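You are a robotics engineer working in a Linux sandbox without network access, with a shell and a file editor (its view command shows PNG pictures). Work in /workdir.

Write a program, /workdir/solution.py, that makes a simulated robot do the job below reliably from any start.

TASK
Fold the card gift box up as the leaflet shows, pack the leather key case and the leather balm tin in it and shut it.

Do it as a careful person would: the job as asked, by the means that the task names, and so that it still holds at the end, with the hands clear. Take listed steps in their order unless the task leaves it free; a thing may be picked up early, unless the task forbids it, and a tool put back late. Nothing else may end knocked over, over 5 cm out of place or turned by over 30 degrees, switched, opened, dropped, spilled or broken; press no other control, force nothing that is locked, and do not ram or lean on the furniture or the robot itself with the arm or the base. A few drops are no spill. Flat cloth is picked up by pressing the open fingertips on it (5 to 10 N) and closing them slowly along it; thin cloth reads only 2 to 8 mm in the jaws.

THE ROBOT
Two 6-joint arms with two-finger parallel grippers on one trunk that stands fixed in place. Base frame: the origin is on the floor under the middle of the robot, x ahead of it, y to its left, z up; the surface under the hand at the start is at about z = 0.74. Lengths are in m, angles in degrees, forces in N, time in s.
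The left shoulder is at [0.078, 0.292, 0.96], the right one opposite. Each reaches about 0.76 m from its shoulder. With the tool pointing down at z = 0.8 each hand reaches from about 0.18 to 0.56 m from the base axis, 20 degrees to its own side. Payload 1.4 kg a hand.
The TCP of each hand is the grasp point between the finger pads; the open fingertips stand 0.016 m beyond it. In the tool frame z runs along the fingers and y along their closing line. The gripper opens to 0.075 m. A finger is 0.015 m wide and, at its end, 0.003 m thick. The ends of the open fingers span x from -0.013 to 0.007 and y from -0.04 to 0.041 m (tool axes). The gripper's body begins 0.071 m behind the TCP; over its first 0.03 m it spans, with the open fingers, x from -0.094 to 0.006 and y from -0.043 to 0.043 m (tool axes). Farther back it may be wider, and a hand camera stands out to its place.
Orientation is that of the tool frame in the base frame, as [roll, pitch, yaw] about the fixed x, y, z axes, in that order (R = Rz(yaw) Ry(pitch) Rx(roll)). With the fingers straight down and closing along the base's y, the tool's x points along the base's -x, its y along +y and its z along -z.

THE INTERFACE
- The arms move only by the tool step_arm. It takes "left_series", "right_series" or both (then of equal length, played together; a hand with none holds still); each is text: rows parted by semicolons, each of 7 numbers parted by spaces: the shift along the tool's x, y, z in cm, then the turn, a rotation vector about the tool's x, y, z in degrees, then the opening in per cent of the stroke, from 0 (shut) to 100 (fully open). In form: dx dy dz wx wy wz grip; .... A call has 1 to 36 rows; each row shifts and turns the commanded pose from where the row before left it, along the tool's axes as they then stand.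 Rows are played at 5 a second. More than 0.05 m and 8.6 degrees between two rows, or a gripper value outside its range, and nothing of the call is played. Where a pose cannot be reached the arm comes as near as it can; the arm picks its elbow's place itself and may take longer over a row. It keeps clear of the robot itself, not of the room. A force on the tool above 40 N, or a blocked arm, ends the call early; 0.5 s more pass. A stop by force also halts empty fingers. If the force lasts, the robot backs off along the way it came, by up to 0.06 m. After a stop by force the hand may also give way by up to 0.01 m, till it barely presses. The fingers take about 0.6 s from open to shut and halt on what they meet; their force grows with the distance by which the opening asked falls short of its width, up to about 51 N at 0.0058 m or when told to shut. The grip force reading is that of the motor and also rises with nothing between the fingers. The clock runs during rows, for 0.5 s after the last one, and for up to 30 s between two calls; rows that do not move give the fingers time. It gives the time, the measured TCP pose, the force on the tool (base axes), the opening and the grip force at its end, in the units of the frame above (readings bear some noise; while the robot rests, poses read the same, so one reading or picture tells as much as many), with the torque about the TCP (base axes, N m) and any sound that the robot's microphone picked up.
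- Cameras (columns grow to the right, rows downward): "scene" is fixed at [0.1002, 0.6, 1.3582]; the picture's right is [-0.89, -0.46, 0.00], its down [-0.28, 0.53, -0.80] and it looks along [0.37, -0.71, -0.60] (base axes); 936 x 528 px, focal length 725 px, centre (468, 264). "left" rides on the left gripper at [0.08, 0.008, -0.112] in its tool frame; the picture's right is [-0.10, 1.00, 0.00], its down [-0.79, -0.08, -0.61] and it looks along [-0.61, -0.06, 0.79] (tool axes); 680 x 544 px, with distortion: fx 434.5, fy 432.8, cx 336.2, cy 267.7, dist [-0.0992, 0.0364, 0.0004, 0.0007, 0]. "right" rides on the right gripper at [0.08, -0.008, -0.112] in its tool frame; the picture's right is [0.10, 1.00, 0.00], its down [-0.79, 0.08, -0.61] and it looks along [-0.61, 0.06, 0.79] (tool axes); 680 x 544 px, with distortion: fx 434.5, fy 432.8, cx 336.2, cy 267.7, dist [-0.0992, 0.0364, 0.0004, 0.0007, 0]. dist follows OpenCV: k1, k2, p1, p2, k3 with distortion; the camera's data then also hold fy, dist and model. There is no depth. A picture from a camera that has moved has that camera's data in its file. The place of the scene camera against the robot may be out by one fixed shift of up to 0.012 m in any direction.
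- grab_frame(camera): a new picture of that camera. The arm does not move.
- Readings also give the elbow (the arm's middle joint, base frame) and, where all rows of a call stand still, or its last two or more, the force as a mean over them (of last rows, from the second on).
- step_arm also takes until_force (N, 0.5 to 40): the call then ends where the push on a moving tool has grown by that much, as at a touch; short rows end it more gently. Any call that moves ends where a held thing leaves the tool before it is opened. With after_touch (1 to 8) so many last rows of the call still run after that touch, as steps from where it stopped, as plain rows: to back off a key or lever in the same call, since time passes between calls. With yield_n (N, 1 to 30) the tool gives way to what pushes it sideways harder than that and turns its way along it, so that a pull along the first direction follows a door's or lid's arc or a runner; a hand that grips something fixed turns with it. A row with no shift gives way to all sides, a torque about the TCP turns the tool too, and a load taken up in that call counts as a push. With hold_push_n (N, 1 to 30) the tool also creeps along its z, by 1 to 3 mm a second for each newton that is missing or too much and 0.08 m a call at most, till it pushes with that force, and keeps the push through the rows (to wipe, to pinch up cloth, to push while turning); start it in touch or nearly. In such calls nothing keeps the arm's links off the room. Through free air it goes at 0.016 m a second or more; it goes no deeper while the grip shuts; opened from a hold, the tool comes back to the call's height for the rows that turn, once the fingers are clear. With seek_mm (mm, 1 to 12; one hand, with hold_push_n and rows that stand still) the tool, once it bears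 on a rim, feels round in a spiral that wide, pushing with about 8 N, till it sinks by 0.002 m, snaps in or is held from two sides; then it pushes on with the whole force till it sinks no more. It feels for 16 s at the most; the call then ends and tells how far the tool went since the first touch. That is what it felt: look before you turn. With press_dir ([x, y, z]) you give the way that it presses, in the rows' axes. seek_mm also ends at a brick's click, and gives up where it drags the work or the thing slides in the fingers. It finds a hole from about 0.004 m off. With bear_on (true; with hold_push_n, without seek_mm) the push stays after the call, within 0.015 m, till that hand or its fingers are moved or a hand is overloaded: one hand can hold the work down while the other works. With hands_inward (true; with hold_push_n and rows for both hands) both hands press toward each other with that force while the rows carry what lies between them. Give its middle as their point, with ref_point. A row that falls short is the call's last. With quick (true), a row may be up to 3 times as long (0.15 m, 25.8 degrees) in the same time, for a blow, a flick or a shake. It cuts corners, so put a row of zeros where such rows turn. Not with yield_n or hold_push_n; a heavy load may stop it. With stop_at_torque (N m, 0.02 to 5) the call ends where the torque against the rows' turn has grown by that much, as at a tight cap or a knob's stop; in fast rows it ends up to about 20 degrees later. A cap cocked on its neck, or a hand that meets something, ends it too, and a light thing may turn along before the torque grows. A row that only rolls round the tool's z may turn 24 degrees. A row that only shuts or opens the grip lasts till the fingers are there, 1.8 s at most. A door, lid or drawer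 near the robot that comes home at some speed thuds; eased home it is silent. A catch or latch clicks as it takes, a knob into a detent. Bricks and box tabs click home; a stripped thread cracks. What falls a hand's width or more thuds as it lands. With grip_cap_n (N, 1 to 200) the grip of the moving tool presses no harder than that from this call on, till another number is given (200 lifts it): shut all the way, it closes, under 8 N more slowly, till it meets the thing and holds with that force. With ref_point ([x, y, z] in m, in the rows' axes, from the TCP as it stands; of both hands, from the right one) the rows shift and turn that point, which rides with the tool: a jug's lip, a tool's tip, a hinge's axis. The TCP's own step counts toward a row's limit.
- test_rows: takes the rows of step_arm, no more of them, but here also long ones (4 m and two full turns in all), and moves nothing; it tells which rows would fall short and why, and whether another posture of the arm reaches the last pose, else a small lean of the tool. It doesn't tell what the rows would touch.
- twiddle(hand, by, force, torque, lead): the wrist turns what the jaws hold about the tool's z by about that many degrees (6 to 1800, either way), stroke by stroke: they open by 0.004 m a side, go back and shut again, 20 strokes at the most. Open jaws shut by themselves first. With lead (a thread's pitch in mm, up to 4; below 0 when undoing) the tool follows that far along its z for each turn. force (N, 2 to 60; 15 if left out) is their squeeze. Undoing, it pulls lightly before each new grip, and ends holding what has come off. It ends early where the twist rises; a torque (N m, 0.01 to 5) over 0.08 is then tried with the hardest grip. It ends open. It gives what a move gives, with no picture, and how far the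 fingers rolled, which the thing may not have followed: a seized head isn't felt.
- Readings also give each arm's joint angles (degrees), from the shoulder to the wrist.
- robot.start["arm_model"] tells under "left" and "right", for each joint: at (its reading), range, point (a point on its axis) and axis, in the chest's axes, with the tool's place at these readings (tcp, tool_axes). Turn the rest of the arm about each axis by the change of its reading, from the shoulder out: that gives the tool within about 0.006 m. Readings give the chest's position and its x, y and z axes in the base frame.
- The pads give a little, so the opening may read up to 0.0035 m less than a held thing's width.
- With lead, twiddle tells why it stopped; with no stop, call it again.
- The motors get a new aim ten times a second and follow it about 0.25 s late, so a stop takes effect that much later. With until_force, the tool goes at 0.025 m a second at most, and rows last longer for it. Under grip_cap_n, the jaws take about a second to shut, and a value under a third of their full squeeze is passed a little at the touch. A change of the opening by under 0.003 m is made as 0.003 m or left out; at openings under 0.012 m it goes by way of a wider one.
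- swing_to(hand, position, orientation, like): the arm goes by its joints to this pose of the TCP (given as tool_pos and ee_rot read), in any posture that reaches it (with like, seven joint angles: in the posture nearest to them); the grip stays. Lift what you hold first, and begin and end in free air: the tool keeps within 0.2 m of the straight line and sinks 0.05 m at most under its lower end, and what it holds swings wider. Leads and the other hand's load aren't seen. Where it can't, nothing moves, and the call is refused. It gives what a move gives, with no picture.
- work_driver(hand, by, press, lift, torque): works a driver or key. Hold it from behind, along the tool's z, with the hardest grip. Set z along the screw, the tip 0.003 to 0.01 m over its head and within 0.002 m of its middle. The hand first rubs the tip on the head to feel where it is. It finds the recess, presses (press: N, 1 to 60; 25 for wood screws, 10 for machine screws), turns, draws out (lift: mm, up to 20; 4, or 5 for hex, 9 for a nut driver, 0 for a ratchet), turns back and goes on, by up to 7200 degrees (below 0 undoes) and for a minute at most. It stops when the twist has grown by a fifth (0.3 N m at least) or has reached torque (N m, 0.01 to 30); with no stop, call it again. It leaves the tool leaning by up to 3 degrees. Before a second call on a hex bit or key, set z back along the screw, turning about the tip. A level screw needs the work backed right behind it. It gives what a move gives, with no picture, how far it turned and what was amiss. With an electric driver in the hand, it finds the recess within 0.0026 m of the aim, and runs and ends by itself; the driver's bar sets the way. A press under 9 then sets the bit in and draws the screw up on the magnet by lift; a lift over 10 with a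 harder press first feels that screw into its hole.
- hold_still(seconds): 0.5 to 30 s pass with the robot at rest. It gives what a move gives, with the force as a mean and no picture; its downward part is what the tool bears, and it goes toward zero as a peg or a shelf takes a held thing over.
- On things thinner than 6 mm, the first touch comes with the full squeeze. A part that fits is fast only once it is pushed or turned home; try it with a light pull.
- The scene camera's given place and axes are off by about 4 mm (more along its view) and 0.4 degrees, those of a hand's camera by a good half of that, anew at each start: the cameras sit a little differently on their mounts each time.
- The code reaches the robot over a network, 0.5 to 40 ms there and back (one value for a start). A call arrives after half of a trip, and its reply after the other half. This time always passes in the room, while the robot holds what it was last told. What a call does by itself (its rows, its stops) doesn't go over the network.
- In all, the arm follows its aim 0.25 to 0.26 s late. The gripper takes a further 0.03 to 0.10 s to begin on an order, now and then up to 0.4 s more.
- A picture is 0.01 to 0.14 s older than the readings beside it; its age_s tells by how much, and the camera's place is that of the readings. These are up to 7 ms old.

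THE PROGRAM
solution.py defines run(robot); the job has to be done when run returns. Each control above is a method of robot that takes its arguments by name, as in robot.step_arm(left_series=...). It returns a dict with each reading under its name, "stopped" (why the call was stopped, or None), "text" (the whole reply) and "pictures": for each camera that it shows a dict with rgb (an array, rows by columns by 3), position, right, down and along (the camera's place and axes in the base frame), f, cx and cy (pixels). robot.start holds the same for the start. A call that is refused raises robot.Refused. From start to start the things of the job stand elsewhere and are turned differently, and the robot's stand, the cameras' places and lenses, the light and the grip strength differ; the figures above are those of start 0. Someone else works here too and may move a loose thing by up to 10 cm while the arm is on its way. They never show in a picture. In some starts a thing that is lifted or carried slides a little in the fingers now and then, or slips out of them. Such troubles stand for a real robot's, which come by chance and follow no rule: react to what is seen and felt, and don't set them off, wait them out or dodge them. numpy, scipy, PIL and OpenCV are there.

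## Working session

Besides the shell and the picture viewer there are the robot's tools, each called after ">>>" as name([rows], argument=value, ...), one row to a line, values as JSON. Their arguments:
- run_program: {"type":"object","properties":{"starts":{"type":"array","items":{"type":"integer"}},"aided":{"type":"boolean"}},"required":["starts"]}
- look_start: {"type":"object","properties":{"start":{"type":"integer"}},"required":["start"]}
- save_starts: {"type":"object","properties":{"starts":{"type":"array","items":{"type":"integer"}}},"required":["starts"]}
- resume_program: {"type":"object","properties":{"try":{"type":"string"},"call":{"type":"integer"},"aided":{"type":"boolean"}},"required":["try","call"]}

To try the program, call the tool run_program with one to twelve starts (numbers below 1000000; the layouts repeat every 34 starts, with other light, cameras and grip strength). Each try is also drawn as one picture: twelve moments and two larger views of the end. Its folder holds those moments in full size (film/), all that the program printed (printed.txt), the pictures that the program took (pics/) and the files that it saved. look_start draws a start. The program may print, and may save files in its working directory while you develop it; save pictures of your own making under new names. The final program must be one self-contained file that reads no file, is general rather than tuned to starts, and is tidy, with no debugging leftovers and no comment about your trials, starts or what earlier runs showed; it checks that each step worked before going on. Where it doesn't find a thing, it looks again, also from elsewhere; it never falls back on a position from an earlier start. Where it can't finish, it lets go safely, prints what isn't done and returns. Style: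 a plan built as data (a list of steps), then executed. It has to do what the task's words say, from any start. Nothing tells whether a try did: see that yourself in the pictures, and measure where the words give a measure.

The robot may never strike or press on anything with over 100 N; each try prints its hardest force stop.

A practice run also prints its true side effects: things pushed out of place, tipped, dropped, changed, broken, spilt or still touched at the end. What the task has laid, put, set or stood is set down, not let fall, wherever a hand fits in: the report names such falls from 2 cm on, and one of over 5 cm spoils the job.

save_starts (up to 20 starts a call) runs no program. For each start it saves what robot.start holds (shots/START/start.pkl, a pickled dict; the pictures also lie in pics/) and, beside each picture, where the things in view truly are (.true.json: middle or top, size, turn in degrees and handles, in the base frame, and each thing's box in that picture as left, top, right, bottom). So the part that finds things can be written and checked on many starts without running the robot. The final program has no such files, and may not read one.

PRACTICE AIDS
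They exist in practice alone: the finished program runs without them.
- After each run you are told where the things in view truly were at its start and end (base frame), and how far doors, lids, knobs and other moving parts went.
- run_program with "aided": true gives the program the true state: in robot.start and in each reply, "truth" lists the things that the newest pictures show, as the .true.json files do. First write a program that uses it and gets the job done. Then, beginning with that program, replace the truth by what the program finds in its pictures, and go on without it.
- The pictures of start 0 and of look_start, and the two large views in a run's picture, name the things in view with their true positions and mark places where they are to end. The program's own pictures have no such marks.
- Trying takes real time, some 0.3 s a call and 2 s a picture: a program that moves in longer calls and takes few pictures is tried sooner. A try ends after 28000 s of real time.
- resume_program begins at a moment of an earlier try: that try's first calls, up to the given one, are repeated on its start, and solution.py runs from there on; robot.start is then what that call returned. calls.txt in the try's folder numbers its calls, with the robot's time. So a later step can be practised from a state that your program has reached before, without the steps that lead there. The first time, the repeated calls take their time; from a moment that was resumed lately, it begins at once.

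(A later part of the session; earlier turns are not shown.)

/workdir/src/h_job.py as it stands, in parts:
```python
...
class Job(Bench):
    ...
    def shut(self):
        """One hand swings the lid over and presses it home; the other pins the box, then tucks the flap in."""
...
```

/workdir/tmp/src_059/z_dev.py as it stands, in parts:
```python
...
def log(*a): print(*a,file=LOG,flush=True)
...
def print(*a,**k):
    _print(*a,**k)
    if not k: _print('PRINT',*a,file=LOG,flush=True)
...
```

```bash
cd /workdir && cat src/g_meet.py; grep -h "overbend:10" runs/063_*/log.txt runs/059_*/log.txt | grep "w+=" | cut -c1-150
```

```text
# ---------------------------------------------------------------- how a hand meets the card

KEPT = 0.595            # a crease keeps this share of the angle at which it is held
BACK_RESTS = 42.0       # the back wall keeps less, under the weight of the lid
AJAR = 145.0            # how far the lid has swung from flat while its flap is bent in
TUCKED = 110.0          # how far the flap is then bent
LID_HINGE = np.array([0, 66.5, 51.5])
SIDES, FRONT = ('side+', 'side-'), ('front', 'top', 'inner')
ROLLED_IN = dict.fromkeys(FRONT + SIDES + ('front ear+', 'front ear-'), 90.0)


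def length_of(name):
    """How far a panel stands out from its crease."""
    return ((np.array(PANELS[name].outline) - PANELS[name].hinge) @ PANELS[name].out).max()


def steps(start, end, step):
    return np.linspace(start, end, int(abs(end - start) / step) + 2)[1:]


def ways_across(dips, alongs=(0,)):
    """Ways to set the fingers across a crease: the hand's heading and dip, and the place along the crease."""
    return [(heading, dip, along) for dip in dips for along in alongs for heading in (0, 180)]


def at_crease(frame, how, roll, out, up):
    """The hand with its fingers across a crease, rolled about it; up counts from the card's top."""
    heading, dip, along = how
    return (frame @ shift(along, out, up + CARD / 2 + 5 * sin(abs(dip))) @ turn(X, roll)
            @ hand_pose((0, 0, 0), heading, dip))


def by_faces(frame, how, angle, grip=25.0):
    """The hand that holds a panel by its faces, with the fingertips at grip from the crease."""
    heading, dip, along = how
    return frame @ turn(X, angle - 90) @ hand_pose((along, 0, grip), heading, dip)


def by_wall(box, name, how):
    """The hand that holds a side or the double front wall from above."""
    if name == 'front':
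        return by_faces(box.crease(name) @ shift(y=-3.5), how, 90, 16)
    return by_faces(box.crease(name), how, box.angles[name], 30)


def fits_in(name, how):
    """Whether the inner finger of a hand that holds a wall so stays clear of the panels at the wall's ends."""
    box = Box(np.eye(4), ROLLED_IN)
    x, _, z = carry(inv(box.crease(name)) @ by_wall(box, name, how), filled(FINGER)).T
    return abs(x[z < 58]).max() < (76 if name == 'front' else 54)


def bending(frame, how, angle, peak, grip, length):
    """Pose, gap and push of the hand that bends a panel over.

    Where the hand cannot lean as far as the peak, the fingers part and the upper one presses on.
    """
    lean = min(angle - 90, 62 if peak < 150 else 50)
    gap = CARD + (length - grip + 5) * sin(angle - 90 - lean)
    T = frame @ turn(X, angle) @ shift(how[2], grip, -CARD / 2) @ turn(X, lean - angle) @ shift(y=-gap / 2)
    push = np.interp(angle - 90 - lean, (0, 12), (5, 12))
    return T @ hand_pose((0, 0, 0), *how[:2]), gap if angle > 91 + lean else 0.0, -push * frame[:3, 2]


def folding(box, name, how, peak):
    """The outermost poses of a hand that folds a flat panel up."""
    frame, length = box.crease(name), length_of(name)
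    return [at_crease(frame, how, -2.3, length - 26, 25), bending(frame, how, peak + 2, peak, length - 18, length)[0],
            at_crease(frame, how, 20, 17, 11), by_faces(frame, how, 87, length + 15)]


def by_top_edge(box, name, how, angle, lift=0.0):
    """The hand that holds an upright ear from above."""
    heading, dip = how[:2]
    frame = box.crease(name)
    up = np.sign(frame[2, 0])
    return frame @ turn(X, angle) @ shift(up * (4 + lift), 40) @ turn(Y, 90 * up) @ hand_pose((0, 0, 0), 90 + heading, dip)


def standing(box, spot, heading, dip, lift=0.0):
    """The hand with its fingertips standing on a spot of the flat card."""
    return hand_pose(carry(box.place, (*spot, CARD / 2 + lift + 5 * sin(abs(dip)))), heading, dip)


def rolling(box, how, front, over, off=0.0):
    """Pose, gap and push of the hand whose upper finger raises the front wall and rolls its upper part over.

    The lower finger then backs the front wall from outside.
    """
    frame = box.crease('front')
    panel = box.bent({'front': front, 'top': over / 2, 'inner': over / 2}).panels()['inner']
    touch = (0, -np.interp(over, (20, 90, 115, 150), (160, 156, 159, 171)),
             -CARD / 2 - off - 18 * sin(max(50 - front - over, 0)))
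    _, out, up = carry(inv(frame) @ panel, touch)
    lean = np.interp(front + over, (20, 90, 150, 180, 210, 240), (50, 40, 38, 26, 14, 0))
    out, up = out + np.interp(over, (60, 120), (3, 0)), max(up - CARD / 2, -1)
    if over > 60:
        gap = np.clip((54 * cos(front) + np.interp(over, (60, 80, 105), (20, 16, 2)) - out) / cos(lean), 0, 62)
    else:
        gap = np.interp(up, (20, 70), (0, 60))
    T = at_crease(frame, how, -lean, out + gap / 2 * cos(lean), up - gap / 2 * sin(lean))
    push = panel[:3, 2] * np.interp(over, (15, 40), (2, 6))
    push = push * (1, 1, 0) * np.interp(over, (70, 100), (1, 0)) + Z * min(push[2], np.interp(over, (90, 120), (9, -2)))
    return T, gap, push


def behind_wall(box, how, off=0.0):
    """The hand whose shut fingers push the back wall from outside, just under the lid."""
    wall = box.panels()['back']
    lean = np.interp(90 - np.degrees(np.arcsin(np.clip(wall[2, 2], -1, 1))), (50, 90), (62, 35))
    return (pose(carry(wall, (how[2], 104, -CARD / 2 - 2.5 - off))) @ turn(Z, yaw_of(box.place)) @ turn(X, -lean)
            @ hand_pose((0, 0, 0), *how[:2]))


def on_lid(box, how, swung, off=0.0):
    """The hand whose shut fingers push the lid from behind, when it has swung so far from flat."""
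    lid = box.bent({'back': min(swung, 90), 'lid': max(swung - 90, 0)}).panels()['lid']
    _, out, up = carry(inv(box.crease('back')) @ lid, (0, 192, -CARD - off))
    return at_crease(box.crease('back'), how, -np.interp(swung, (50, 90, 150, 180), (58, 45, 38, 34)), out, up - CARD / 2)


def at_front(box, how, y, z, lean):
    """The hand that leans out over the front wall, its shut fingertips at y and z of the box."""
    return at_crease(box.crease('front'), how, -lean, PANELS['front'].hinge[1] - y, z - CARD / 2)


def at_flap(box, how, swung, bent, off=0.0):
    """The hand whose shut fingers bear on the flap's edge, the fingertips a little under it."""
    flap = box.bent({'back': 90, 'lid': swung - 90, 'flap': bent}).panels()['flap']
    _, y, z = carry(inv(box.place) @ flap, (0, 283.5, -CARD / 2))
    lean = np.interp(bent, (70, TUCKED), (0, 18))
    return at_front(box, how, y - 4 - off + 11 * sin(lean), z - 11, lean)


def around(place, how, lift=0.0):
    """The hand with its fingers around a thing: how gives its turn against the thing, its dip and its roll."""
    askew, dip, roll = how
    return hand_pose(place[:3, 3] + (5 + 5 * sin(abs(dip)) + 18 * sin(abs(roll)) + lift) * Z, yaw_of(place) + askew, dip, roll)


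def rocked_back(box, degrees):
    """The box tipped about the back edge of its base."""
    return box.at(box.place @ turn(X, -degrees, np.array([0, 66.5, -CARD / 2])))


def lies_between(start, goal):
    """The ways in which the box lies as it slides, turns and tips from one lie to another."""
    middle = (0, 50, 0)
    spin, tilt = wrap(yaw_of(goal.place) - yaw_of(start.place)), goal.tilt - start.tilt
    run = carry(goal.place, middle) - carry(start.place, middle)
    lies = []
    for share in steps(0, 1, 1 / max(norm(run) / 18, abs(spin) / 5, abs(tilt) / 5, 2)):
        place = pose(run * share) @ turn(Z, spin * share, carry(start.place, middle)) @ start.place
        lies.append(rocked_back(start.at(place, 'base'), start.tilt + tilt * share))
    return lies[:-1] + [goal]


def lies_near(box, goal, slack):
    run, spin = apart(box.place @ shift(y=50), goal.place @ shift(y=50))
    return run < slack and spin < slack / 3 and box.resting == goal.resting


  278 overbend:10 R[49 196 5] a[2 0 3] F[5 3 12] g7.7/8 | 536 83 143B w+=160 tilt40
  269 overbend:10 R[54 198 5] a[-4 -2 4] F[4 0 11] g7.6/8 | 501 90 144B w+=161 tilt39
  289 overbend:10 R[56 198 5] a[-3 -3 3] F[5 1 11] g9.9/0 | 533 84 143B w+=153 tilt40
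  306 overbend:10 R[57 195 6] a[-2 -1 2] F[1 -2 11] g8.2/3 | 546 82 143B w+=158 tilt40
  296 overbend:10 R[71 197 6] a[-6 -3 2] F[5 2 13] g8.8/0 | 537 89 146B ba=39 w+=140 tilt39
  271 overbend:10 R[54 197 4] a[-1 -2 5] F[3 -1 10] g7.8/7 | 503 91 143B w+=160 tilt39
  265 overbend:10 R[55 198 3] a[-3 -2 6] F[2 -1 11] g7.7/5 | 500 93 143B w+=160 be-=86 tilt40
  381 overbend:10 R[52 196 5] a[0 -3 5] F[5 4 12] g8.1/3 | 505 85 142B w+=162 tilt40
  267 overbend:10 R[56 197 4] a[2 -4 4] F[3 1 11] g8.2/6 | 497 82 142B ba=39 w+=159 tilt39
  264 overbend:10 R[55 196 4] a[-2 -1 3] F[2 -1 10] g8.3/0 | 506 88 143B w+=159 tilt40
  276 overbend:10 R[57 195 5] a[-1 -3 4] F[3 -1 11] g8.2/5 | 505 85 143B w+=158 tilt39
  262 overbend:10 R[53 195 5] a[1 0 3] F[4 1 11] g8.4/6 | 509 86 144B w+=160 tilt40
  282 overbend:10 R[61 197 7] a[-4 -2 0] F[0 -3 11] g9.9/0 | 540 82 142B w+=151 tilt40
  278 overbend:10 R[55 197 4] a[1 -1 3] F[6 4 12] g10.0/0 | 534 83 142B w+=157 tilt40
  306 overbend:10 R[54 197 5] a[-2 -2 5] F[2 0 10] g7.7/7 | 507 84 142B w+=160 tilt39
  266 overbend:10 R[55 197 6] a[-2 0 3] F[5 3 13] g8.3/2 | 507 87 142B w+=160 tilt39
  262 overbend:10 R[54 195 5] a[-2 -2 4] F[4 0 10] g7.9/7 | 499 89 145B ba=39 w+=160 tilt39
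  303 overbend:10 R[53 194 6] a[-1 0 2] F[4 1 11] g8.5/0 | 531 86 142B w+=161 tilt40
  322 overbend:10 R[54 200 4] a[-4 -3 4] F[4 1 11] g8.1/4 | 527 92 143B w+=160 tilt40
  291 overbend:10 R[59 202 6] a[-8 -5 2] F[2 -1 11] g8.1/0 | 593 87 142B w+=154 tilt39
  289 overbend:10 R[52 199 4] a[-1 -4 5] F[2 1 11] g7.5/7 | 546 78 142B w+=162 tilt40
```

```bash
cd /workdir && cat src/b_arm.py
```

```text
# ---------------------------------------------------------------- the arms

SIGN = {'left': 1.0, 'right': -1.0}
UPPER_ARM, FOREARM, FOREARM_BEND, WRIST = 264.0, 252.2, 13.76, 73.9
TIP_BEYOND_TCP = 15.0
WRIST_IN_HAND = np.array([-43.9, 0.0, -166.4 - TIP_BEYOND_TCP])
LIMITS = np.array([[-148, 173], [-88, 118], [2, 175], [-88, 88], [2, 178], [-118, 118]], float)
STROKE = 75.0
SQUEEZE = 200           # the grip cap that sets no limit
LINK_MASSES = [(1, (0, 0, 132), 1.2), (2, (-50, 0, 120), 1.0), (3, (0, 0, 60), 0.45),
               (4, (0, 0, 20), 0.4), (5, (0, 0, 80), 0.6)]
STIFFNESS = np.array([80, 80, 80, 15, 10, 10.0])            # of the joints' servos, N m / rad
MOST_GIVE = 21.0                                            # the turn by which the hand may trail its command
LAG = np.array([0.25, 0.5, 0.35, 0.24, 0.26, 0.24])         # by which friction holds a joint back
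SAG = np.array([0, 0.048, 0.025, 0.71, 0, 0])               # unread bend under gravity, degrees / N m
SLACK = np.array([-0.14, -0.02, -0.01, -0.025, -0.04, -0.04])
FLAW_SPREAD = np.array([1, 1, 1, 4, 1, 4, .5, .5, .5, .25, .25, .25, 15, 15, 4])

Aim = namedtuple('Aim', 'pose gap push')


def shoulder(side):
    return np.array([60.0, 300.0 * SIGN[side], 960.0])


def link_poses(side, q):
    s = SIGN[side]
    steps = [pose(shoulder(side)) @ turn(Z, -s * q[0]),
             shift(20) @ turn(Y, q[1]),
             shift(z=UPPER_ARM) @ turn(Y, q[2]),
             shift(-FOREARM * sin(FOREARM_BEND), 0, FOREARM * cos(FOREARM_BEND)) @ turn(Y, q[3]),
             shift(z=WRIST) @ turn(X, -s * (q[4] - 90)),
             turn(Z, -s * q[5]),
             pose(-WRIST_IN_HAND)]
    links = steps[:1]
    for step in steps[1:]:
        links.append(links[-1] @ step)
    return links


def solve_joints(side, T):
    """The joint angles for a pose of the hand, and the reach that is left over."""
    s = SIGN[side]
    w = carry(T, WRIST_IN_HAND) - shoulder(side)
    azimuth = bearing(w[0], w[1])
    R = (turn(Z, -azimuth) @ T)[:3, :3]
    pitch = bearing(R[2, 2], R[0, 2]) % 360
    lean = np.degrees(np.arcsin(np.clip(-R[1, 2], -1, 1)))
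    out, up = np.hypot(w[0], w[1]) - 20 - WRIST * sin(pitch), w[2] - WRIST * cos(pitch)
    span = np.hypot(out, up)
    bend = np.degrees(np.arccos(np.clip((span**2 - UPPER_ARM**2 - FOREARM**2) / (2 * UPPER_ARM * FOREARM), -1, 1)))
    lift = bearing(up, out) - bearing(UPPER_ARM + FOREARM * cos(bend), FOREARM * sin(bend))
    elbow = bend + FOREARM_BEND
    q = np.array([-s * azimuth, lift, elbow, pitch - lift - elbow, 90 - s * lean, -s * bearing(R[1, 1], R[1, 0])])
    return q, UPPER_ARM + FOREARM - 4 - span


def sag(side, q):
    links = link_poses(side, q)
    torque = [sum(0.00981 * mass * (carry(links[k], middle) - links[j][:3, 3]) @ links[0][:3, 0]
                  for k, middle, mass in LINK_MASSES if k >= j) for j in range(6)]
    return SAG * torque


def lens_mount(side):
    s = SIGN[side]
    right, along = np.array([-0.0971 * s, 0.9953, 0.0011]), np.array([-0.6099, -0.0594 * s, 0.7902])
    u, _, v = np.linalg.svd(np.array([right, np.cross(along, right), along]).T)
    return pose([79.0, 7.9 * s, -112.2 - TIP_BEYOND_TCP], u @ v)


def rows_needed(side, start, end):
    """How many rows a step of the hand takes. Near the table the joints go slowly, since they lag unevenly."""
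    length, angle = apart(start @ shift(z=-TIP_BEYOND_TCP), end @ shift(z=-TIP_BEYOND_TCP))
    swing = np.abs(solve_joints(side, end)[0] - solve_joints(side, start)[0])[1:4].max()
    return int(np.ceil(max(length / 47, angle / 8.3, swing / np.interp(end[2, 3] - TABLE, (110, 170), (4, 8)), 1)))


def read_pose(reply, side):
    roll, pitch, yaw = reply[side + '_ee_rot']
    return (pose(np.array(reply[side + '_tool_pos']) * 1000) @ turn(Z, yaw) @ turn(Y, pitch) @ turn(X, roll)
            @ shift(z=TIP_BEYOND_TCP))


class Arm:
    """One arm: what it reads, what it was told, and how it differs from its readings.

    flaws holds the offsets of the six joints, the fingertips, the camera's turn and the shoulder.
    """

    def __init__(self, side, reply):
        self.side = side
        self.flaws, self.lens = np.zeros(15), np.zeros(3)
        self.q = solve_joints(side, read_pose(reply, side))[0]
        self.slack, self.trim = np.zeros(6), np.zeros(6)
        self.asked_gap = STROKE
        self.note(reply)
        self.told, self.adrift = self.read, False
        self.stay()

    def note(self, reply):
        self.joints = reply[self.side + '_joint angles']
        self.read = read_pose(reply, self.side)
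        q = solve_joints(self.side, self.read)[0]
        self.slack = np.clip(self.slack + (q - self.q) / 0.3, -1, 1)
        self.q = q
        self.force = np.array(reply.get(self.side + '_mean force', reply[self.side + '_ft_force']))
        self.gap = reply[self.side + '_finger_gap'] * 1000
        self.squeeze = reply[self.side + '_grip_force']

    def stay(self):
        """Takes the place where the arm has stopped for its aim."""
        self.goal, self.lead = self.q, np.zeros(6)
        self.aim = Aim(self.pose_at(self.q), self.asked_gap, np.zeros(6))

    def pose_at(self, q, bend=None, flaws=None):
        flaws = self.flaws if flaws is None else flaws
        bend = sag(self.side, q) if bend is None else bend
        return pose(flaws[12:]) @ link_poses(self.side, q + flaws[:6] + bend)[-1] @ pose(flaws[6:9] + 1.6 * X)

    @property
    def bend(self):
        return sag(self.side, self.q) + SLACK * self.slack

    @property
    def pose(self):
        return self.pose_at(self.q, self.bend)

    @property
    def lack(self):
        return apart(self.pose, self.aim.pose)[0]

    def mount(self, flaws=None):
        flaws = self.flaws if flaws is None else flaws
        return pose(self.lens) @ lens_mount(self.side) @ twist(np.r_[0, 0, 0, flaws[9:12]])

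    def joints_for(self, T):
        """The readings at which the hand truly has this pose, and the margin to the joints' limits and to full stretch."""
        q, reach = solve_joints(self.side, pose(-self.flaws[12:]) @ T @ pose(-self.flaws[6:9] - 1.6 * X))
        q = q - self.flaws[:6] - sag(self.side, q)
        return q, min(0.4 * reach, (q - LIMITS[:, 0]).min(), (LIMITS[:, 1] - q).min())

    def tell(self, aim):
        """The pose to command, so that the soft joints reach the aim and exert its push."""
        q = self.joints_for(aim.pose)[0]
        self.lead = np.clip(self.lead + (q - self.goal) / 0.1, -1, 1)
        self.trim = self.trim * np.exp(-np.abs(q - self.goal).max() / 25)
        self.goal, self.aim, self.asked_gap = q, aim, aim.gap
        links, s = link_poses(self.side, q), SIGN[self.side]
        axes = [-s * links[0][:3, 2], links[1][:3, 1], links[2][:3, 1], links[3][:3, 1],
                -s * links[4][:3, 0], -s * links[5][:3, 2]]
        torque = np.array([axis @ (np.cross(links[6][:3, 3] - link[:3, 3], aim.push[:3]) + aim.push[3:])
                           for axis, link in zip(axes, links)]) / 1000
        give = np.degrees(torque / STIFFNESS)
        give *= MOST_GIVE / max(np.hypot(give[1:4].sum(), give[4]), MOST_GIVE)
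        told = q + LAG * self.lead + self.trim + give
        self.told = link_poses(self.side, np.clip(told, LIMITS[:, 0] + 0.5, LIMITS[:, 1] - 0.5))[-1]
        return self.told


class Way:
    """The aims that one hand is to go through, one to a row, built leg by leg."""

    def __init__(self, arm):
        self.arm, self.aims, self.last = arm, [], arm.aim

    def add(self, T=None, gap=None, push=None):
        """push is a force in the base frame, with or without a torque (N mm) about the fingertips."""
        push = self.last.push if push is None else np.r_[push, 0, 0, 0][:6]
        self.last = Aim(self.last.pose if T is None else T, self.last.gap if gap is None else gap, push)
        self.aims.append(self.last)
        return self

    def to(self, T=None, gap=None, push=None, step=30.0, swivel=7.0, rows=1):
        """Goes straight to a pose, while the push changes evenly."""
        start, T = self.last, self.last.pose if T is None else T
        push = start.push if push is None else np.r_[push, 0, 0, 0][:6]
        length, angle = apart(start.pose, T)
        rows = int(np.ceil(max(length / step, angle / swivel, rows)))
        for share in np.arange(1, rows + 1) / rows:
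            self.add(blend(start.pose, T, share), gap, start.push + (push - start.push) * share)
        return self

    def by(self, offset, **how):
        return self.to(pose(offset) @ self.last.pose, **how)

    def swing(self, T, gap=None, step=38.0):
        """Goes to a pose by the joints."""
        start, end = self.arm.joints_for(self.last.pose)[0], self.arm.joints_for(T)[0]
        length, angle = apart(self.last.pose, T)
        rows = int(np.ceil(max(np.abs(end - start).max() / 7, length / step, angle / 7.5, 1)))
        for share in np.arange(1, rows) / rows:
            self.add(self.arm.pose_at(start + (end - start) * share), gap, (0, 0, 0))
        return self.add(T, gap, (0, 0, 0))

    def wait(self, rows, gap=None):
        return self.to(gap=gap, rows=rows)


class Rig:
    """The robot with its two arms."""

    def __init__(self, robot):
        self.robot = robot
        self.arms = {side: Arm(side, robot.start) for side in SIGN}
        self.left, self.right = self.arms['left'], self.arms['right']
        self.heard = ''

    def note(self, reply):
        self.heard += reply['text']
        for arm in self.arms.values():
            arm.note(reply)

    def play(self, *ways, carrying=False, **options):
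        """Plays the ways together. Unless they are carrying, it goes on where the fingers lose touch with the card."""
        ways = {way.arm.side: way for way in ways}
        at = {side: arm.told for side, arm in self.arms.items()}
        stops = []
        for i in range(max(len(way.aims) for way in ways.values())):
            for way in ways.values():
                if i < len(way.aims):
                    way.arm.tell(way.aims[i])
            stops.append({side: (arm.told, arm.asked_gap) for side, arm in self.arms.items()})
        moving = list(ways)
        for _ in range(8):
            stopped, done = self.send(at, stops, moving, options)
            for arm in self.arms.values():
                arm.adrift |= bool(stopped)
            if carrying or 'held thing' not in (stopped or ''):
                break
            at, moving = {side: arm.read for side, arm in self.arms.items()}, list(SIGN)
            stops = [stops[done]] * 2 + stops[done:]
        if stopped:
            for side, arm in self.arms.items():
                told, arm.asked_gap = stops[done][side]
                arm.told = told if stopped == 'out of reach' else arm.read
                arm.stay()
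            raise Failure('the robot stopped early (%s)' % stopped)

    def send(self, at, stops, sides, options):
        """Sends the rows from one commanded pose through the stops. Returns why and at which stop it ended early."""
        rows, owners = {side: [] for side in sides}, []
        for i, stop in enumerate(stops):
            parts = max(rows_needed(side, at[side], stop[side][0]) for side in sides)
            for side in sides:
                poses = [blend(at[side], stop[side][0], k / parts) @ shift(z=-TIP_BEYOND_TCP) for k in range(parts + 1)]
                for A, B in zip(poses, poses[1:]):
                    row = np.r_[untwist(inv(A) @ B) * [.1, .1, .1, 1, 1, 1], np.clip(stop[side][1] / STROKE * 100, 0, 100)]
                    rows[side].append(' '.join('%.4f' % v for v in row))
            owners += [i] * parts
            at = {side: stop[side][0] for side in sides}
        cuts = np.linspace(0, len(owners), int(np.ceil(len(owners) / 36)) + 1).astype(int)
        for first, last in zip(cuts, cuts[1:]):
            reply = self.robot.step_arm(**{side + '_series': '; '.join(rows[side][first:last]) for side in sides}, **options)
            self.note(reply)
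            stopped = reply['stopped'] or ('out of reach' if 'out of reach' in reply['text'] else None)
            if stopped:
                row = re.search(r'row (\d+)', stopped)
                return stopped, owners[min(first + int(row[1]), last) - 1 if row else last - 1]
        return None, len(stops)

    def settle(self, *arms, within=1.0):
        """In free air: takes up what the hands still lack of their aims."""
        for _ in range(3):
            off = [arm for arm in arms if arm.lack > within]
            if not off:
                break
            for arm in off:
                if arm.lack > 18:
                    raise Failure('something is in the way of the %s hand' % arm.side)
                lack = arm.goal - arm.q
                back = (lack * arm.lead < 0) & (np.abs(lack) > 0.08)
                arm.lead = np.where(back, np.sign(lack), arm.lead)
                arm.trim = arm.trim + np.clip(lack, -1.5, 1.5) * np.where(back, 0.5, 0.9)
            self.play(*[Way(arm).wait(2) for arm in off])

    def realign(self, arm):
        """In free air: sets the commanded pose anew, which since a stop is known only roughly."""
        if arm.adrift:
            T = arm.told @ shift(z=-TIP_BEYOND_TCP)
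            orientation = [bearing(T[2, 2], T[2, 1]), bearing(np.hypot(T[0, 0], T[1, 0]), -T[2, 0]), yaw_of(T)]
            self.note(self.robot.swing_to(hand=arm.side, position=(T[:3, 3] / 1000).tolist(),
                                          orientation=[float(angle) for angle in orientation], like=list(arm.joints)))
            arm.adrift = False

    def rest(self, seconds):
        self.note(self.robot.hold_still(seconds=seconds))

    def picture(self, camera):
        return self.robot.grab_frame(camera=camera)['pictures'][camera]
```

```bash
cd /workdir && cat > tmp/wings.py <<'E'
import glob,re
rows=[]
for d in sorted(glob.glob('runs/05[3-9]_*')+glob.glob('runs/06*_*')):
    try: L=open(d+'/log.txt').read().split('\n')
    except: continue
    step='';A={};meas={};shut=None;prints=[];pk={}
    for l in L:
        if l.startswith('STEP'):
            step=l[5:].split(' call')[0]
            if step=='shut the box' and shut is None: shut=dict(A)
        elif ' look ' in l and 'wing' in step or ' look ' in l and 'flap' in step:
            m=re.search(r'B (w[+-]|fl)=(\d+) \| err .* (w[+-]|fl)=(\d+)',l)
            if m and int(m[4])>40: meas.setdefault(m[1],[]).append((int(m[2]),int(m[4])))
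        elif l.startswith('PRINT') and step=='shut the box': prints.append(l[30:60])
        elif '|' in l and ' look ' not in l: A.update(re.findall(r'([a-z]{1,2}[+-]?)=(-?\d+)',l.split('|')[-1]))
    if shut: rows.append((min(int(shut.get('w+',0)),int(shut.get('w-',0))),d[5:],meas,{k:shut.get(k) for k in('w+','w-','fl','s+','s-','be+','be-')},prints))
rows.sort(key=lambda r:r[0])
for r in rows[:14]: print(r)
import numpy as np
for k in('w+','w-','fl'):
    M=np.array([m for r in rows for m in r[2].get(k,[])]);print(k,len(M),'meas pct',np.percentile(M[:,0],[0,2,5,10,50,100]),'true',np.percentile(M[:,1],[0,2,5,10,50,100]),'err',(M[:,0]-M[:,1]).mean().round(1),(M[:,0]-M[:,1]).std().round(1))
print([ (r[1],r[4]) for r in rows if r[4]])
E
python3 tmp/wings.py; grep -h "calibrated" runs/05[3-9]_*/log.txt runs/063*/log.txt | grep -v "calibrated [2-6] " | sed 's/.*table //' | awk '{print $2}' | sort -n | uniq -c | head -20
```

```text
(81, '063_start312', {'w+': [(84, 81)], 'w-': [(97, 94)], 'fl': [(56, 60)]}, {'w+': '81', 'w-': '94', 'fl': '60', 's+': '89', 's-': '89', 'be+': '90', 'be-': '86'}, ['the flap does not go in', 'the flap does not bend in', 'the flap does not bend in', 'the flap does not bend in'])
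(86, '055_start42', {'w+': [(99, 95)], 'w-': [(90, 86)], 'fl': [(64, 60)]}, {'w+': '95', 'w-': '86', 'fl': '60', 's+': '90', 's-': '90', 'be+': '90', 'be-': '86'}, [])
(87, '057_start108', {'w+': [(91, 87)], 'w-': [(96, 94)], 'fl': [(56, 60)]}, {'w+': '87', 'w-': '94', 'fl': '60', 's+': '90', 's-': '90', 'be+': '90', 'be-': '86'}, [])
(88, '059_start176', {'w+': [(91, 88)], 'w-': [(92, 90)], 'fl': [(56, 60)]}, {'w+': '88', 'w-': '90', 'fl': '60', 's+': '90', 's-': '90', 'be+': '90', 'be-': '86'}, [])
(90, '053_start12', {'w+': [(99, 92)], 'w-': [(93, 90)], 'fl': [(54, 52)]}, {'w+': '92', 'w-': '90', 'fl': '52', 's+': '89', 's-': '89', 'be+': '90', 'be-': '86'}, [])
(90, '054_start30', {'w+': [(94, 90)], 'w-': [(97, 94)], 'fl': [(62, 60)]}, {'w+': '90', 'w-': '94', 'fl': '60', 's+': '88', 's-': '88', 'be+': '90', 'be-': '87'}, [])
(90, '055_start61', {'w+': [(96, 92)], 'w-': [(94, 90)], 'fl': [(60, 60)]}, {'w+': '92', 'w-': '90', 'fl': '60', 's+': '88', 's-': '88', 'be+': '89', 'be-': '90'}, [])
(90, '059_start197', {'w+': [(94, 90)], 'w-': [(97, 94)], 'fl': [(56, 60)]}, {'w+': '90', 'w-': '94', 'fl': '60', 's+': '88', 's-': '89', 'be+': '90', 'be-': '86'}, [])
(90, '063_start317', {'w+': [(97, 93)], 'w-': [(94, 90)], 'fl': [(63, 60)]}, {'w+': '93', 'w-': '90', 'fl': '60', 's+': '90', 's-': '90', 'be+': '89', 'be-': '86'}, [])
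(90, '063_start322', {'w+': [(95, 92)], 'w-': [(93, 90)], 'fl': [(62, 60)]}, {'w+': '92', 'w-': '90', 'fl': '60', 's+': '90', 's-': '90', 'be+': '89', 'be-': '88'}, [])
(91, '053_start11', {'w+': [(97, 95)], 'w-': [(95, 91)], 'fl': [(64, 60)]}, {'w+': '95', 'w-': '91', 'fl': '60', 's+': '90', 's-': '90', 'be+': '89', 'be-': '88'}, [])
(91, '054_start13', {'w+': [(95, 91)], 'w-': [(99, 96)], 'fl': [(62, 60)]}, {'w+': '91', 'w-': '96', 'fl': '60', 's+': '89', 's-': '89', 'be+': '90', 'be-': '87'}, [])
(91, '054_start21', {'w+': [(94, 91)], 'w-': [(96, 93)], 'fl': [(59, 60)]}, {'w+': '91', 'w-': '93', 'fl': '60', 's+': '89', 's-': '89', 'be+': '90', 'be-': '87'}, [])
(91, '054_start22', {'w+': [(99, 95)], 'w-': [(95, 91)], 'fl': [(55, 59)]}, {'w+': '95', 'w-': '91', 'fl': '59', 's+': '90', 's-': '90', 'be+': '90', 'be-': '86'}, [])
w+ 90 meas pct [ 84.  91.  94.  95.  97. 100.] true [81.   87.78 90.45 91.9  94.   96.  ] err 3.8 0.8
w- 90 meas pct [ 90.    92.78  93.45  94.9   98.   101.  ] true [86. 90. 90. 91. 94. 96.] err 3.9 1.2
fl 90 meas pct [51.   52.   52.45 55.   59.   64.  ] true [50.  50.  55.7 59.  60.  61. ] err -0.9 2.5
[('063_start312', ['the flap does not go in', 'the flap does not bend in', 'the flap does not bend in', 'the flap does not bend in']), ('055_start38', ['the flap does not go in'])]
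      1 328
     10 440
      4 444
      8 448
      7 492
      8 496
      1 500
      1 540
      9 544
      6 548
      4 552
      5 592
     11 596
      7 600
      3 604
      1 620
      2 640
      3 644
      4 648
```

```bash
cd /workdir && cat src/e_find.py
```

```text
# ---------------------------------------------------------------- finding things

Shape = namedtuple('Shape', 'length width height rounding')
THINGS = {'balm tin': Shape(52.0, 52.0, 21.0, 26.0), 'key case': Shape(100.0, 48.0, 20.0, 8.0)}
LEAFLET_WIDTH, LEAFLET_LEAN = 430.0, 30.0

# The table's near and left edges, and the middle of the leaflet's lower edge with x pointing away from the robot.
Table = namedtuple('Table', 'near left leaflet')


def plan_points(pitch, height=0.0):
    x, y = np.meshgrid(np.arange(60, 860, pitch), np.arange(-600, 660, pitch))
    return np.dstack([x, y, np.full_like(x, TABLE + height, float)])


def pale_plan(views, points):
    """The table seen from above: 1 where it is pale, -1 on wood, 0 where the views don't tell."""
    layers = np.array([view.at(view.pale, points) for view in views]) * 2 - 1
    return np.nansum(layers, 0) / np.maximum(np.isfinite(layers).sum(0), 1)


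def best_match(layers, points, pattern, yaws, allowed=True):
    """Where, and turned how, the layers of a plan agree best with the weights that pattern(x, y) gives."""
    pitch, (radius, weights) = points[0, 1, 0] - points[0, 0, 0], pattern
    x, y = np.meshgrid(*[np.arange(-(radius // pitch), radius // pitch + 1) * pitch] * 2)
    best = (-np.inf, None)
    for yaw in yaws:
        kernels = weights(x * cos(yaw) + y * sin(yaw), y * cos(yaw) - x * sin(yaw))
        score = sum(cv2.filter2D(np.nan_to_num(layer).astype(np.float32), -1, kernel.astype(np.float32),
                                 borderType=cv2.BORDER_CONSTANT) for layer, kernel in zip(layers, kernels))
        score = np.where(allowed, score, -np.inf)
        spot = np.unravel_index(score.argmax(), score.shape)
        if score[spot] > best[0]:
            best = (score[spot], on_table(*points[spot][:2], yaw))
    return best


def mean_over(region):
    return region / max(region.sum(), 1)


def beyond_blank(x, y):
    """How far points of the box's frame lie outside the flat blank; below 0 inside."""
    blank = np.zeros((800, 800), np.uint8)
    for outline in OUTLINES.values():
        cv2.fillPoly(blank, [np.int32(outline[:, :2] + 400)], 1)
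    blank = cv2.morphologyEx(blank, cv2.MORPH_CLOSE, np.ones((7, 7), np.uint8))
    depth = cv2.distanceTransform(1 - blank, cv2.DIST_L2, 3) - cv2.distanceTransform(blank, cv2.DIST_L2, 3)
    return sample(depth, np.dstack([x, y]) + 400)


def blank_weights(x, y):
    beyond = beyond_blank(x, y)
    return [mean_over(beyond < 0) + mean_over((beyond < 0) & (beyond > -30)) - 2 * mean_over((beyond > 0) & (beyond < 30))]


def leaflet_weights(x, y):
    face = (x > 0) & (x < 50) & (abs(y) < LEAFLET_WIDTH / 2)
    return [mean_over(face) - mean_over((x > -35) & (x < 12) & (abs(y) < LEAFLET_WIDTH / 2 + 45) & ~face)]


def case_weights(x, y):
    from_seam = np.maximum(abs(x) - 45, abs(y) - 18.5)
    return [0.35 * (mean_over(from_seam < -3) - mean_over(abs(from_seam - 28) < 4)),
            0.65 * (mean_over(abs(from_seam) < 1.6) - mean_over(abs(abs(from_seam) - 6) < 2))]


def tin_weights(x, y):
    radius = np.hypot(x, y)
    return [0.8 * (mean_over(radius < 21.5) - mean_over((radius > 23) & (radius < 33)))]


def find_blank(views):
    """The flat blank, roughly, from cameras that may look some degrees off. None if it doesn't show."""
    points = plan_points(6)
    plan = pale_plan(views, points)
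    score, place = best_match([plan], points, (330, blank_weights), range(0, 360, 6))
    if score < 1.0:
        return None
    ends = [Box(place @ shift(z=CARD / 2) @ turn(Z, flip, np.array([0, 52, 0.0]))) for flip in (0, 180)]
    return max(ends, key=lambda box: sum(fit_box(view, box, (0.01, 0.01), (15, 5), {}, FAR_SEARCH).share**2
                                         for view in views))


def find_table(views, blank):
    """The table's edges and the leaflet, with the flat blank left out. None if they don't show."""
    points = plan_points(4)
    plan = pale_plan(views, points) * (beyond_blank(*carry(inv(blank.place), points)[..., :2].transpose(2, 0, 1)) > 22)
    x, y = points[0, :, 0], points[:, 0, 1]
    near = x[np.cumsum(plan[abs(y) < 380].sum(0) * (x < 480)).argmax()]
    left = y[np.cumsum(-plan[:, (x > near + 30) & (x < near + 300)].sum(1) - 0.1).argmax()]
    allowed = (points[..., 0] > near + 250) & (abs(points[..., 1]) < 350)
    score, leaflet = best_match([plan], points, (270, leaflet_weights), range(-24, 25, 2), allowed)
    return Table(near, left, leaflet) if score > 0.9 else None


def find_thing(view, name, table, height=0.0):
    """The key case or the tin in a picture, and how well it matches, from 0 to 1."""
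    points = plan_points(2, THINGS[name].height + height)
    allowed = (points[..., 0] > table.near) & (points[..., 1] < table.left) & (to_leaflet(table, points) > 15)
    if name == 'balm tin':
        label = cv2.morphologyEx(ramp(-view.redness, 0.45, 0.65), cv2.MORPH_CLOSE, np.ones((17, 17), np.uint8))
        return best_match([view.at(label, points)], points, (40, tin_weights), [0], allowed)
    bright = cv2.morphologyEx(np.log(view.light + 3), cv2.MORPH_TOPHAT, np.ones((11, 11), np.uint8))
    layers = [view.at(layer, points) for layer in (ramp(view.redness, 0.04, 0.2), ramp(bright, 0.1, 0.5))]
    rough = yaw_of(best_match(layers, points, (92, case_weights), range(0, 180, 6), allowed)[1])
    return best_match(layers, points, (92, case_weights), rough + np.arange(-3, 4, 1.5), allowed)


def to_leaflet(table, points):
    """How far points lie from the leaflet; below 0 behind its face."""
    x, y, z = np.moveaxis(carry(inv(table.leaflet), points), -1, 0)
    ahead, beside = z * sin(LEAFLET_LEAN) - x * cos(LEAFLET_LEAN), abs(y) - LEAFLET_WIDTH / 2 - 25
    return np.where(beside > 0, np.hypot(np.maximum(ahead, 0), beside), ahead)


def to_thing(name, place, points):
    """How far points lie from the key case or the tin, seen from above."""
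    length, width, _, rounding = THINGS[name]
    beyond = np.abs(carry(inv(place), points)[:, :2]) - np.array([length, width]) / 2 + rounding
    return norm(np.maximum(beyond, 0), axis=1) - rounding


class Silhouette:
    """Rates a box by how well it covers what is pale on the table, and no wood, in a picture."""

    SCALE = 4

    def __init__(self, view, table, things):
        rows, columns = np.array(view.hidden.shape) // self.SCALE
        pixels = (np.dstack(np.meshgrid(np.arange(columns), np.arange(rows))) + 0.5) * self.SCALE - 0.5
        rays, eye = view.rays(pixels), view.camera[:3, 3]
        ground = eye + rays * ((TABLE - eye[2]) / np.minimum(rays[..., 2], -0.02))[..., None]
        on_wood = ((ground[..., 0] > table.near + 12) & (ground[..., 1] < table.left - 15) & (ground[..., 1] > -560)
                   & (carry(inv(table.leaflet), ground)[..., 0] < -15))
        shown = sample(view.hidden, pixels, 1) == 0
        for name, place in things.items():
            shown &= norm(np.cross(carry(place, 10 * Z) - eye, rays), axis=-1) > THINGS[name].length / 2 + 12
        pale = cv2.resize(view.pale, (columns, rows), interpolation=cv2.INTER_AREA)
        self.view, self.votes = view, np.float32((pale * on_wood - (1 - pale)) * shown)

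    def cover(self, box):
        mask, outlines = np.zeros(self.votes.shape, np.uint8), box.outlines()
        pixels = ((self.view.project(np.vstack(outlines)) + 0.5) / self.SCALE - 0.5).clip(-2000, 2000)
        for polygon in np.split(np.int32(pixels * 16), np.cumsum([len(outline) for outline in outlines])[:-1]):
            cv2.fillPoly(mask, [polygon], 1, shift=4)
        return mask

    def score(self, box):
        return float((self.votes * self.cover(box)).sum())

    def misfit(self, box):
        """The share of the box, and of what is pale and cannot be glare, that lies well off the other."""
        cover = self.cover(box) > 0
        wrong = np.uint8(np.where(cover, self.votes < -0.5, (self.votes > 0.5) & ~self.view.burnt))
        return cv2.erode(wrong, np.ones((3, 3), np.uint8)).sum() / max((self.votes > 0.5).sum(), 1500)


def rim_votes(view, box):
    """For each point of the box's outlines that should show, how well it meets an edge in the picture."""
    edges = visible_edges(view, box, view.camera)
    if not len(edges.owner):
        return np.zeros(1)
    least = np.full(len(edges.owner), 0.12)
    offset, found = nearest_edges(np.log(view.light + 8), view.hidden, edges.pixels, edges.normals, 8, least < 0, least)
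    return found * np.exp(-(offset / 5)**2) - 0.25


def search_box(view, silhouette, box, spread, names, rng):
    """The box that covers the silhouette best; spread is that of its x, y and turn and of the named creases."""
    middle = carry(inv(box.place), box.corners().mean(0)) * (1, 1, 0)

    def state(x):
        x = x * spread
        return box.at(box.place @ shift(x[0], x[1]) @ turn(Z, x[2], middle)).bent(
            {name: min(max(box.angles[name] + by, 0), 102) for name, by in zip(names, x[3:])})

    def merit(x):
        return silhouette.score(state(x)) - 12 * np.log1p(x**2).sum()

    best, scatter = np.zeros(len(spread)), np.eye(len(spread)) * 3
    for _ in range(10):
        tries = np.vstack([best, rng.multivariate_normal(best, scatter, 70)])
        tries = tries[np.argsort([-merit(x) for x in tries])[:12]]
        scatter = 0.25 * scatter + 0.75 * (tries - best).T @ (tries - best) / len(tries)
        best = tries[:6].mean(0)
    for k in range(3, len(spread)):
        reach = min(3 * spread[k], 60) // 4
        tries = [best + np.eye(len(spread))[k] * by / spread[k] for by in np.arange(-reach, reach + 1) * 4]
        best = max(tries, key=lambda x: merit(x) + 3 * rim_votes(view, state(x)).sum())
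    return state(best)


def track_box(view, silhouette, box, place_spread, angle_spreads):
    """Searches about the box as it was known for the one that the picture shows, in more ways while few edges are met."""
    names, rng, fits = list(angle_spreads), np.random.default_rng(0), []
    for of_place, of_angles in ((1, 1), (0.25, 2), (1, 0.3), (1.5, 2), (0.6, 1.5)):
        spread = np.r_[np.array([place_spread[0], *place_spread]) * of_place, np.array([*angle_spreads.values()]) * of_angles]
        found = search_box(view, silhouette, box, spread, names, rng)
        fits.append(fit_box(view, found, (3, 1), (0.7, 0.2), dict.fromkeys(names, 3.0), (12, 8, 5, 3, 3)))
        fits += [fit_box(view, start, (8, 3), (0.7, 0.2), dict.fromkeys(names, 8.0), (20, 12, 8, 5, 3, 3))
                 for start in [box.at(found.place), found.at(box.place)] + [box] * (len(fits) == 1)]
        scores = np.array([(silhouette.score(fit.box), rim_votes(view, fit.box).sum()) for fit in fits])
        scores = scores / np.maximum(scores.max(0), (500, 60))
        best = fits[np.argmax([fit.share for fit in fits] + scores @ (5, 0.8))].box
        if rim_votes(view, best).mean() > 0.4 and silhouette.misfit(best) < 0.02:
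            break
    return best
```

```bash
cd /workdir && python3 dev/brief.py 063_start319 "fold one side" "fold the other" | cut -c1-170 | grep -v "relieve\|back_off" | head -90; grep -h "calibrated" runs/063_start319/log.txt
```

```text
== 063_start319
STEP fold one side up call 66 t=135 12:57:16
 chose drag:3 R ((0, 0), -92, 0) room 20
 69 drag:7 R[7 1 3] a[10 3 -2] F[-8 0 11] g74.6/0 | 417 -65 186 
 70 drag:10 R[8 1 3] a[8 3 -1] F[-7 0 11] g74.6/0 | 407 -63 187 
 71 drag:12 R[5 1 35] a[3 -1 -2] F[1 0 -1] g75.0/0 | 407 -63 187 
 73 look R m0.000 s7619 406 -65 187 | err [1 1] 0.1 m0.000 
 chose drag:3 L ((0, 0), 223, 0) room 29
 76 drag:7 L[-7 -32 -2] a[-3 1 3] F[-1 5 10] g74.5/0 | 425 28 188 
 77 drag:10 L[-7 -32 -2] a[-3 1 3] F[-1 6 11] g74.5/0 | 425 28 188 
 78 drag:12 L[-8 -31 31] a[0 -2 -2] F[-1 0 -1] g74.5/0 | 425 28 188 
 80 look L m0.000 s7051 425 28 188 | err [0 0] -0.3 m0.000 
 chose grip:1 L (180, 20, -25) room 21
 82 look L m0.000 s6702 424 29 188 s-=-0 | err [1 -2] -0.3 s-=0 m0.000 
 chose grip:1 L (180, 20, -25) room 21
 83 prise:11 L[-110 -27 7] a[0 1 1] F[-2 1 1] g74.5/0 | 425 28 188 
 86 prise:14 L[-106 -33 -8] a[-4 7 9] F[-2 2 21] g74.2/0 | 425 28 188 
 87 prise:17 L[-102 -31 -6] a[-3 5 8] F[-4 1 20] g65.5/11 | 426 28 188 
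 88 prise:25 L[-85 -32 0] a[-16 6 14] F[0 0 19] g24.3/0 | 427 29 188 s-=5 
 89 prise:34 L[-102 -23 47] a[2 -3 -2] F[-7 6 -2] g30.2/0 | 427 29 188 
 91 look L m0.000 s6602 426 30 188 s-=4 | err [1 -2] -0.3 s-=5 m0.000 
 chose grip:1 L (180, 20, -25) room 21
 92 prise:11 L[-109 -27 7] a[-1 1 2] F[2 -1 2] g74.6/0 | 427 29 188 
 96 prise:14 L[-108 -29 -6] a[-2 2 8] F[2 -1 21] g74.6/0 | 427 29 188 
 97 prise:17 L[-103 -29 -6] a[-1 3 8] F[-2 0 19] g63.3/10 | 429 29 188 
 STOP 98 stopped in row 18 (left hand): the arm was blocked (hand on something outside)
 98 prise:25 L[-112 -27 14] a[1 1 0] F[-3 1 17] g44.2/0 | 428 28 188 s-=10 
PRINT Trying to fold one side up: the robot stopped early (stopped in row 18 (left hand): the arm was blocked (hand on something outside))
 109 look L m0.000 s5472 431 30 187 s+=0 s-=9 | err [0 -1] -0.2 s+=0 s-=9 m0.000 
 chose grip:1 L (180, 30, 0) room 18
 111 look L m0.000 s6849 429 31 187 s-=9 | err [2 -2] -0.4 s-=9 m0.000 
 chose grip:1 L (180, 30, 0) room 18
 112 prise:11 L[-107 -1 13] a[-2 0 0] F[-10 5 -1] g74.7/0 | 431 29 187 
 116 prise:14 L[-105 -7 -5] a[-4 5 8] F[-3 2 19] g74.4/0 | 431 29 187 
 117 prise:17 L[-102 -5 -5] a[-1 4 7] F[-4 1 17] g62.4/10 | 432 30 187 
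 STOP 118 stopped in row 18 (left hand): the arm was blocked (hand on something outside)
 118 prise:25 L[-111 -3 15] a[1 1 0] F[-4 1 15] g43.2/0 | 432 29 187 s-=12 
PRINT Trying to fold one side up: the robot stopped early (stopped in row 18 (left hand): the arm was blocked (hand on something outside))
 129 look L m0.000 s5530 435 31 186 s+=0 s-=11 | err [0 -1] 0.0 s+=0 s-=11 m0.000 
 chose grip:1 L (180, 30, 0) room 18
 131 look L m0.000 s6867 433 31 186 s-=10 | err [2 -2] -0.2 s-=11 m0.000 
 chose grip:1 L (180, 30, 0) room 18
 132 prise:11 L[-107 -2 14] a[-3 1 1] F[-2 0 2] g75.0/0 | 435 29 186 
 136 prise:14 L[-102 -7 -8] a[-8 5 10] F[-5 2 21] g74.8/0 | 434 29 186 
 137 prise:17 L[-100 -6 -6] a[-4 4 9] F[-1 0 20] g66.2/10 | 436 29 186 
 STOP 138 stopped in row 18 (left hand): the arm was blocked (hand on something outside)
 138 prise:25 L[-110 -3 15] a[1 1 0] F[-3 1 15] g41.3/0 | 434 28 186 
PRINT Trying to fold one side up: the robot stopped early (stopped in row 18 (left hand): the arm was blocked (hand on something outside))
 149 look L m0.000 s5534 436 30 186 s+=0 s-=13 | err [-1 -1] -0.1 s+=0 s-=13 m0.000 
 chose drag:3 L ((0, 0), 144, 0) room 26
 150 drag:7 L[-1 -12 -1] a[2 -3 2] F[-5 10 10] g74.7/0 | 433 45 187 
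 151 drag:10 L[-1 -13 -1] a[2 -3 3] F[-2 5 11] g74.7/0 | 432 47 187 
 152 drag:12 L[0 -13 31] a[-2 -1 -2] F[1 0 -2] g74.8/0 | 432 47 187 
 154 look L m0.000 s7216 431 48 186 | err [1 0] -0.2 m0.000 
 chose grip:1 L (180, 20, -25) room 20
 156 look L m0.000 s7339 431 48 186 s-=13 | err [1 -1] -0.3 s-=13 m0.000 
 chose grip:1 L (180, 20, -25) room 20
 157 prise:11 L[-108 -26 14] a[-3 1 2] F[4 -2 2] g74.8/0 | 432 47 187 
 161 prise:14 L[-109 -29 -5] a[-1 3 7] F[-1 2 19] g74.7/0 | 432 47 187 
 162 prise:17 L[-103 -28 -5] a[-1 2 7] F[-4 1 17] g62.6/9 | 434 48 186 
 163 prise:25 L[-103 -28 4] a[-2 3 10] F[-4 1 16] g45.9/9 | 432 48 187 s-=36 
 164 prise:33 L[-119 -25 -4] a[8 1 6] F[1 0 18] g71.6/0 | 431 47 187 s-=15 
 165 prise:17 L[-109 -27 -4] a[3 2 6] F[-2 0 17] g48.0/15 | 431 47 187 
 166 prise:25 L[-103 -28 3] a[-9 3 10] F[-3 1 18] g47.2/10 | 431 47 187 s-=36 
 167 prise:33 L[-115 -26 -5] a[-2 1 7] F[3 -1 18] g60.0/0 | 431 47 187 s-=16 
 168 prise:34 L[-119 -27 28] a[2 2 4] F[0 0 -4] g66.0/0 | 431 47 187 
 170 look L m0.000 s7333 431 49 187 s-=18 | err [0 -2] -0.2 s-=16 m0.000 
 chose grip:1 L (180, 20, -25) room 21
 171 stand_up:10 L[-110 -27 31] a[-2 1 0] F[-6 3 0] g75.0/0 | 431 47 187 
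 175 stand_up:18 L[-87 -29 38] a[-1 2 0] F[-1 0 2] g1.9/60 | 431 46 187 s-=89 
 177 overbend:10 L[-52 -29 17] a[-1 2 1] F[0 1 9] g2.6/59 | 431 47 186 s-=146 fe-=-20 be-=-20 
 180 overbend:15 L[-87 -28 68] a[0 -1 -2] F[0 -2 -2] g44.7/0 | 433 44 187 s-=88 fe-=-14 be-=-14 
 182 look L m0.002 s6399 434 47 187 s-=90 | err [0 -2] -0.2 s-=88 m0.000 
  9 calibrated 6 miss 1.04 479 -85 182 table [280 596 680 -172 4] line 400 gauge [0 -7] -0.6 lens [0. 0. 0.] [0. 0. 0.]
  43 calibrated 22 miss 1.31 478 -79 183 table [280 596 680 -160 4] line 400 gauge [-1 -1] 0.1 lens [ 0.1 -2.8 -3.4] [-2.1  1.3 -0.8]
```

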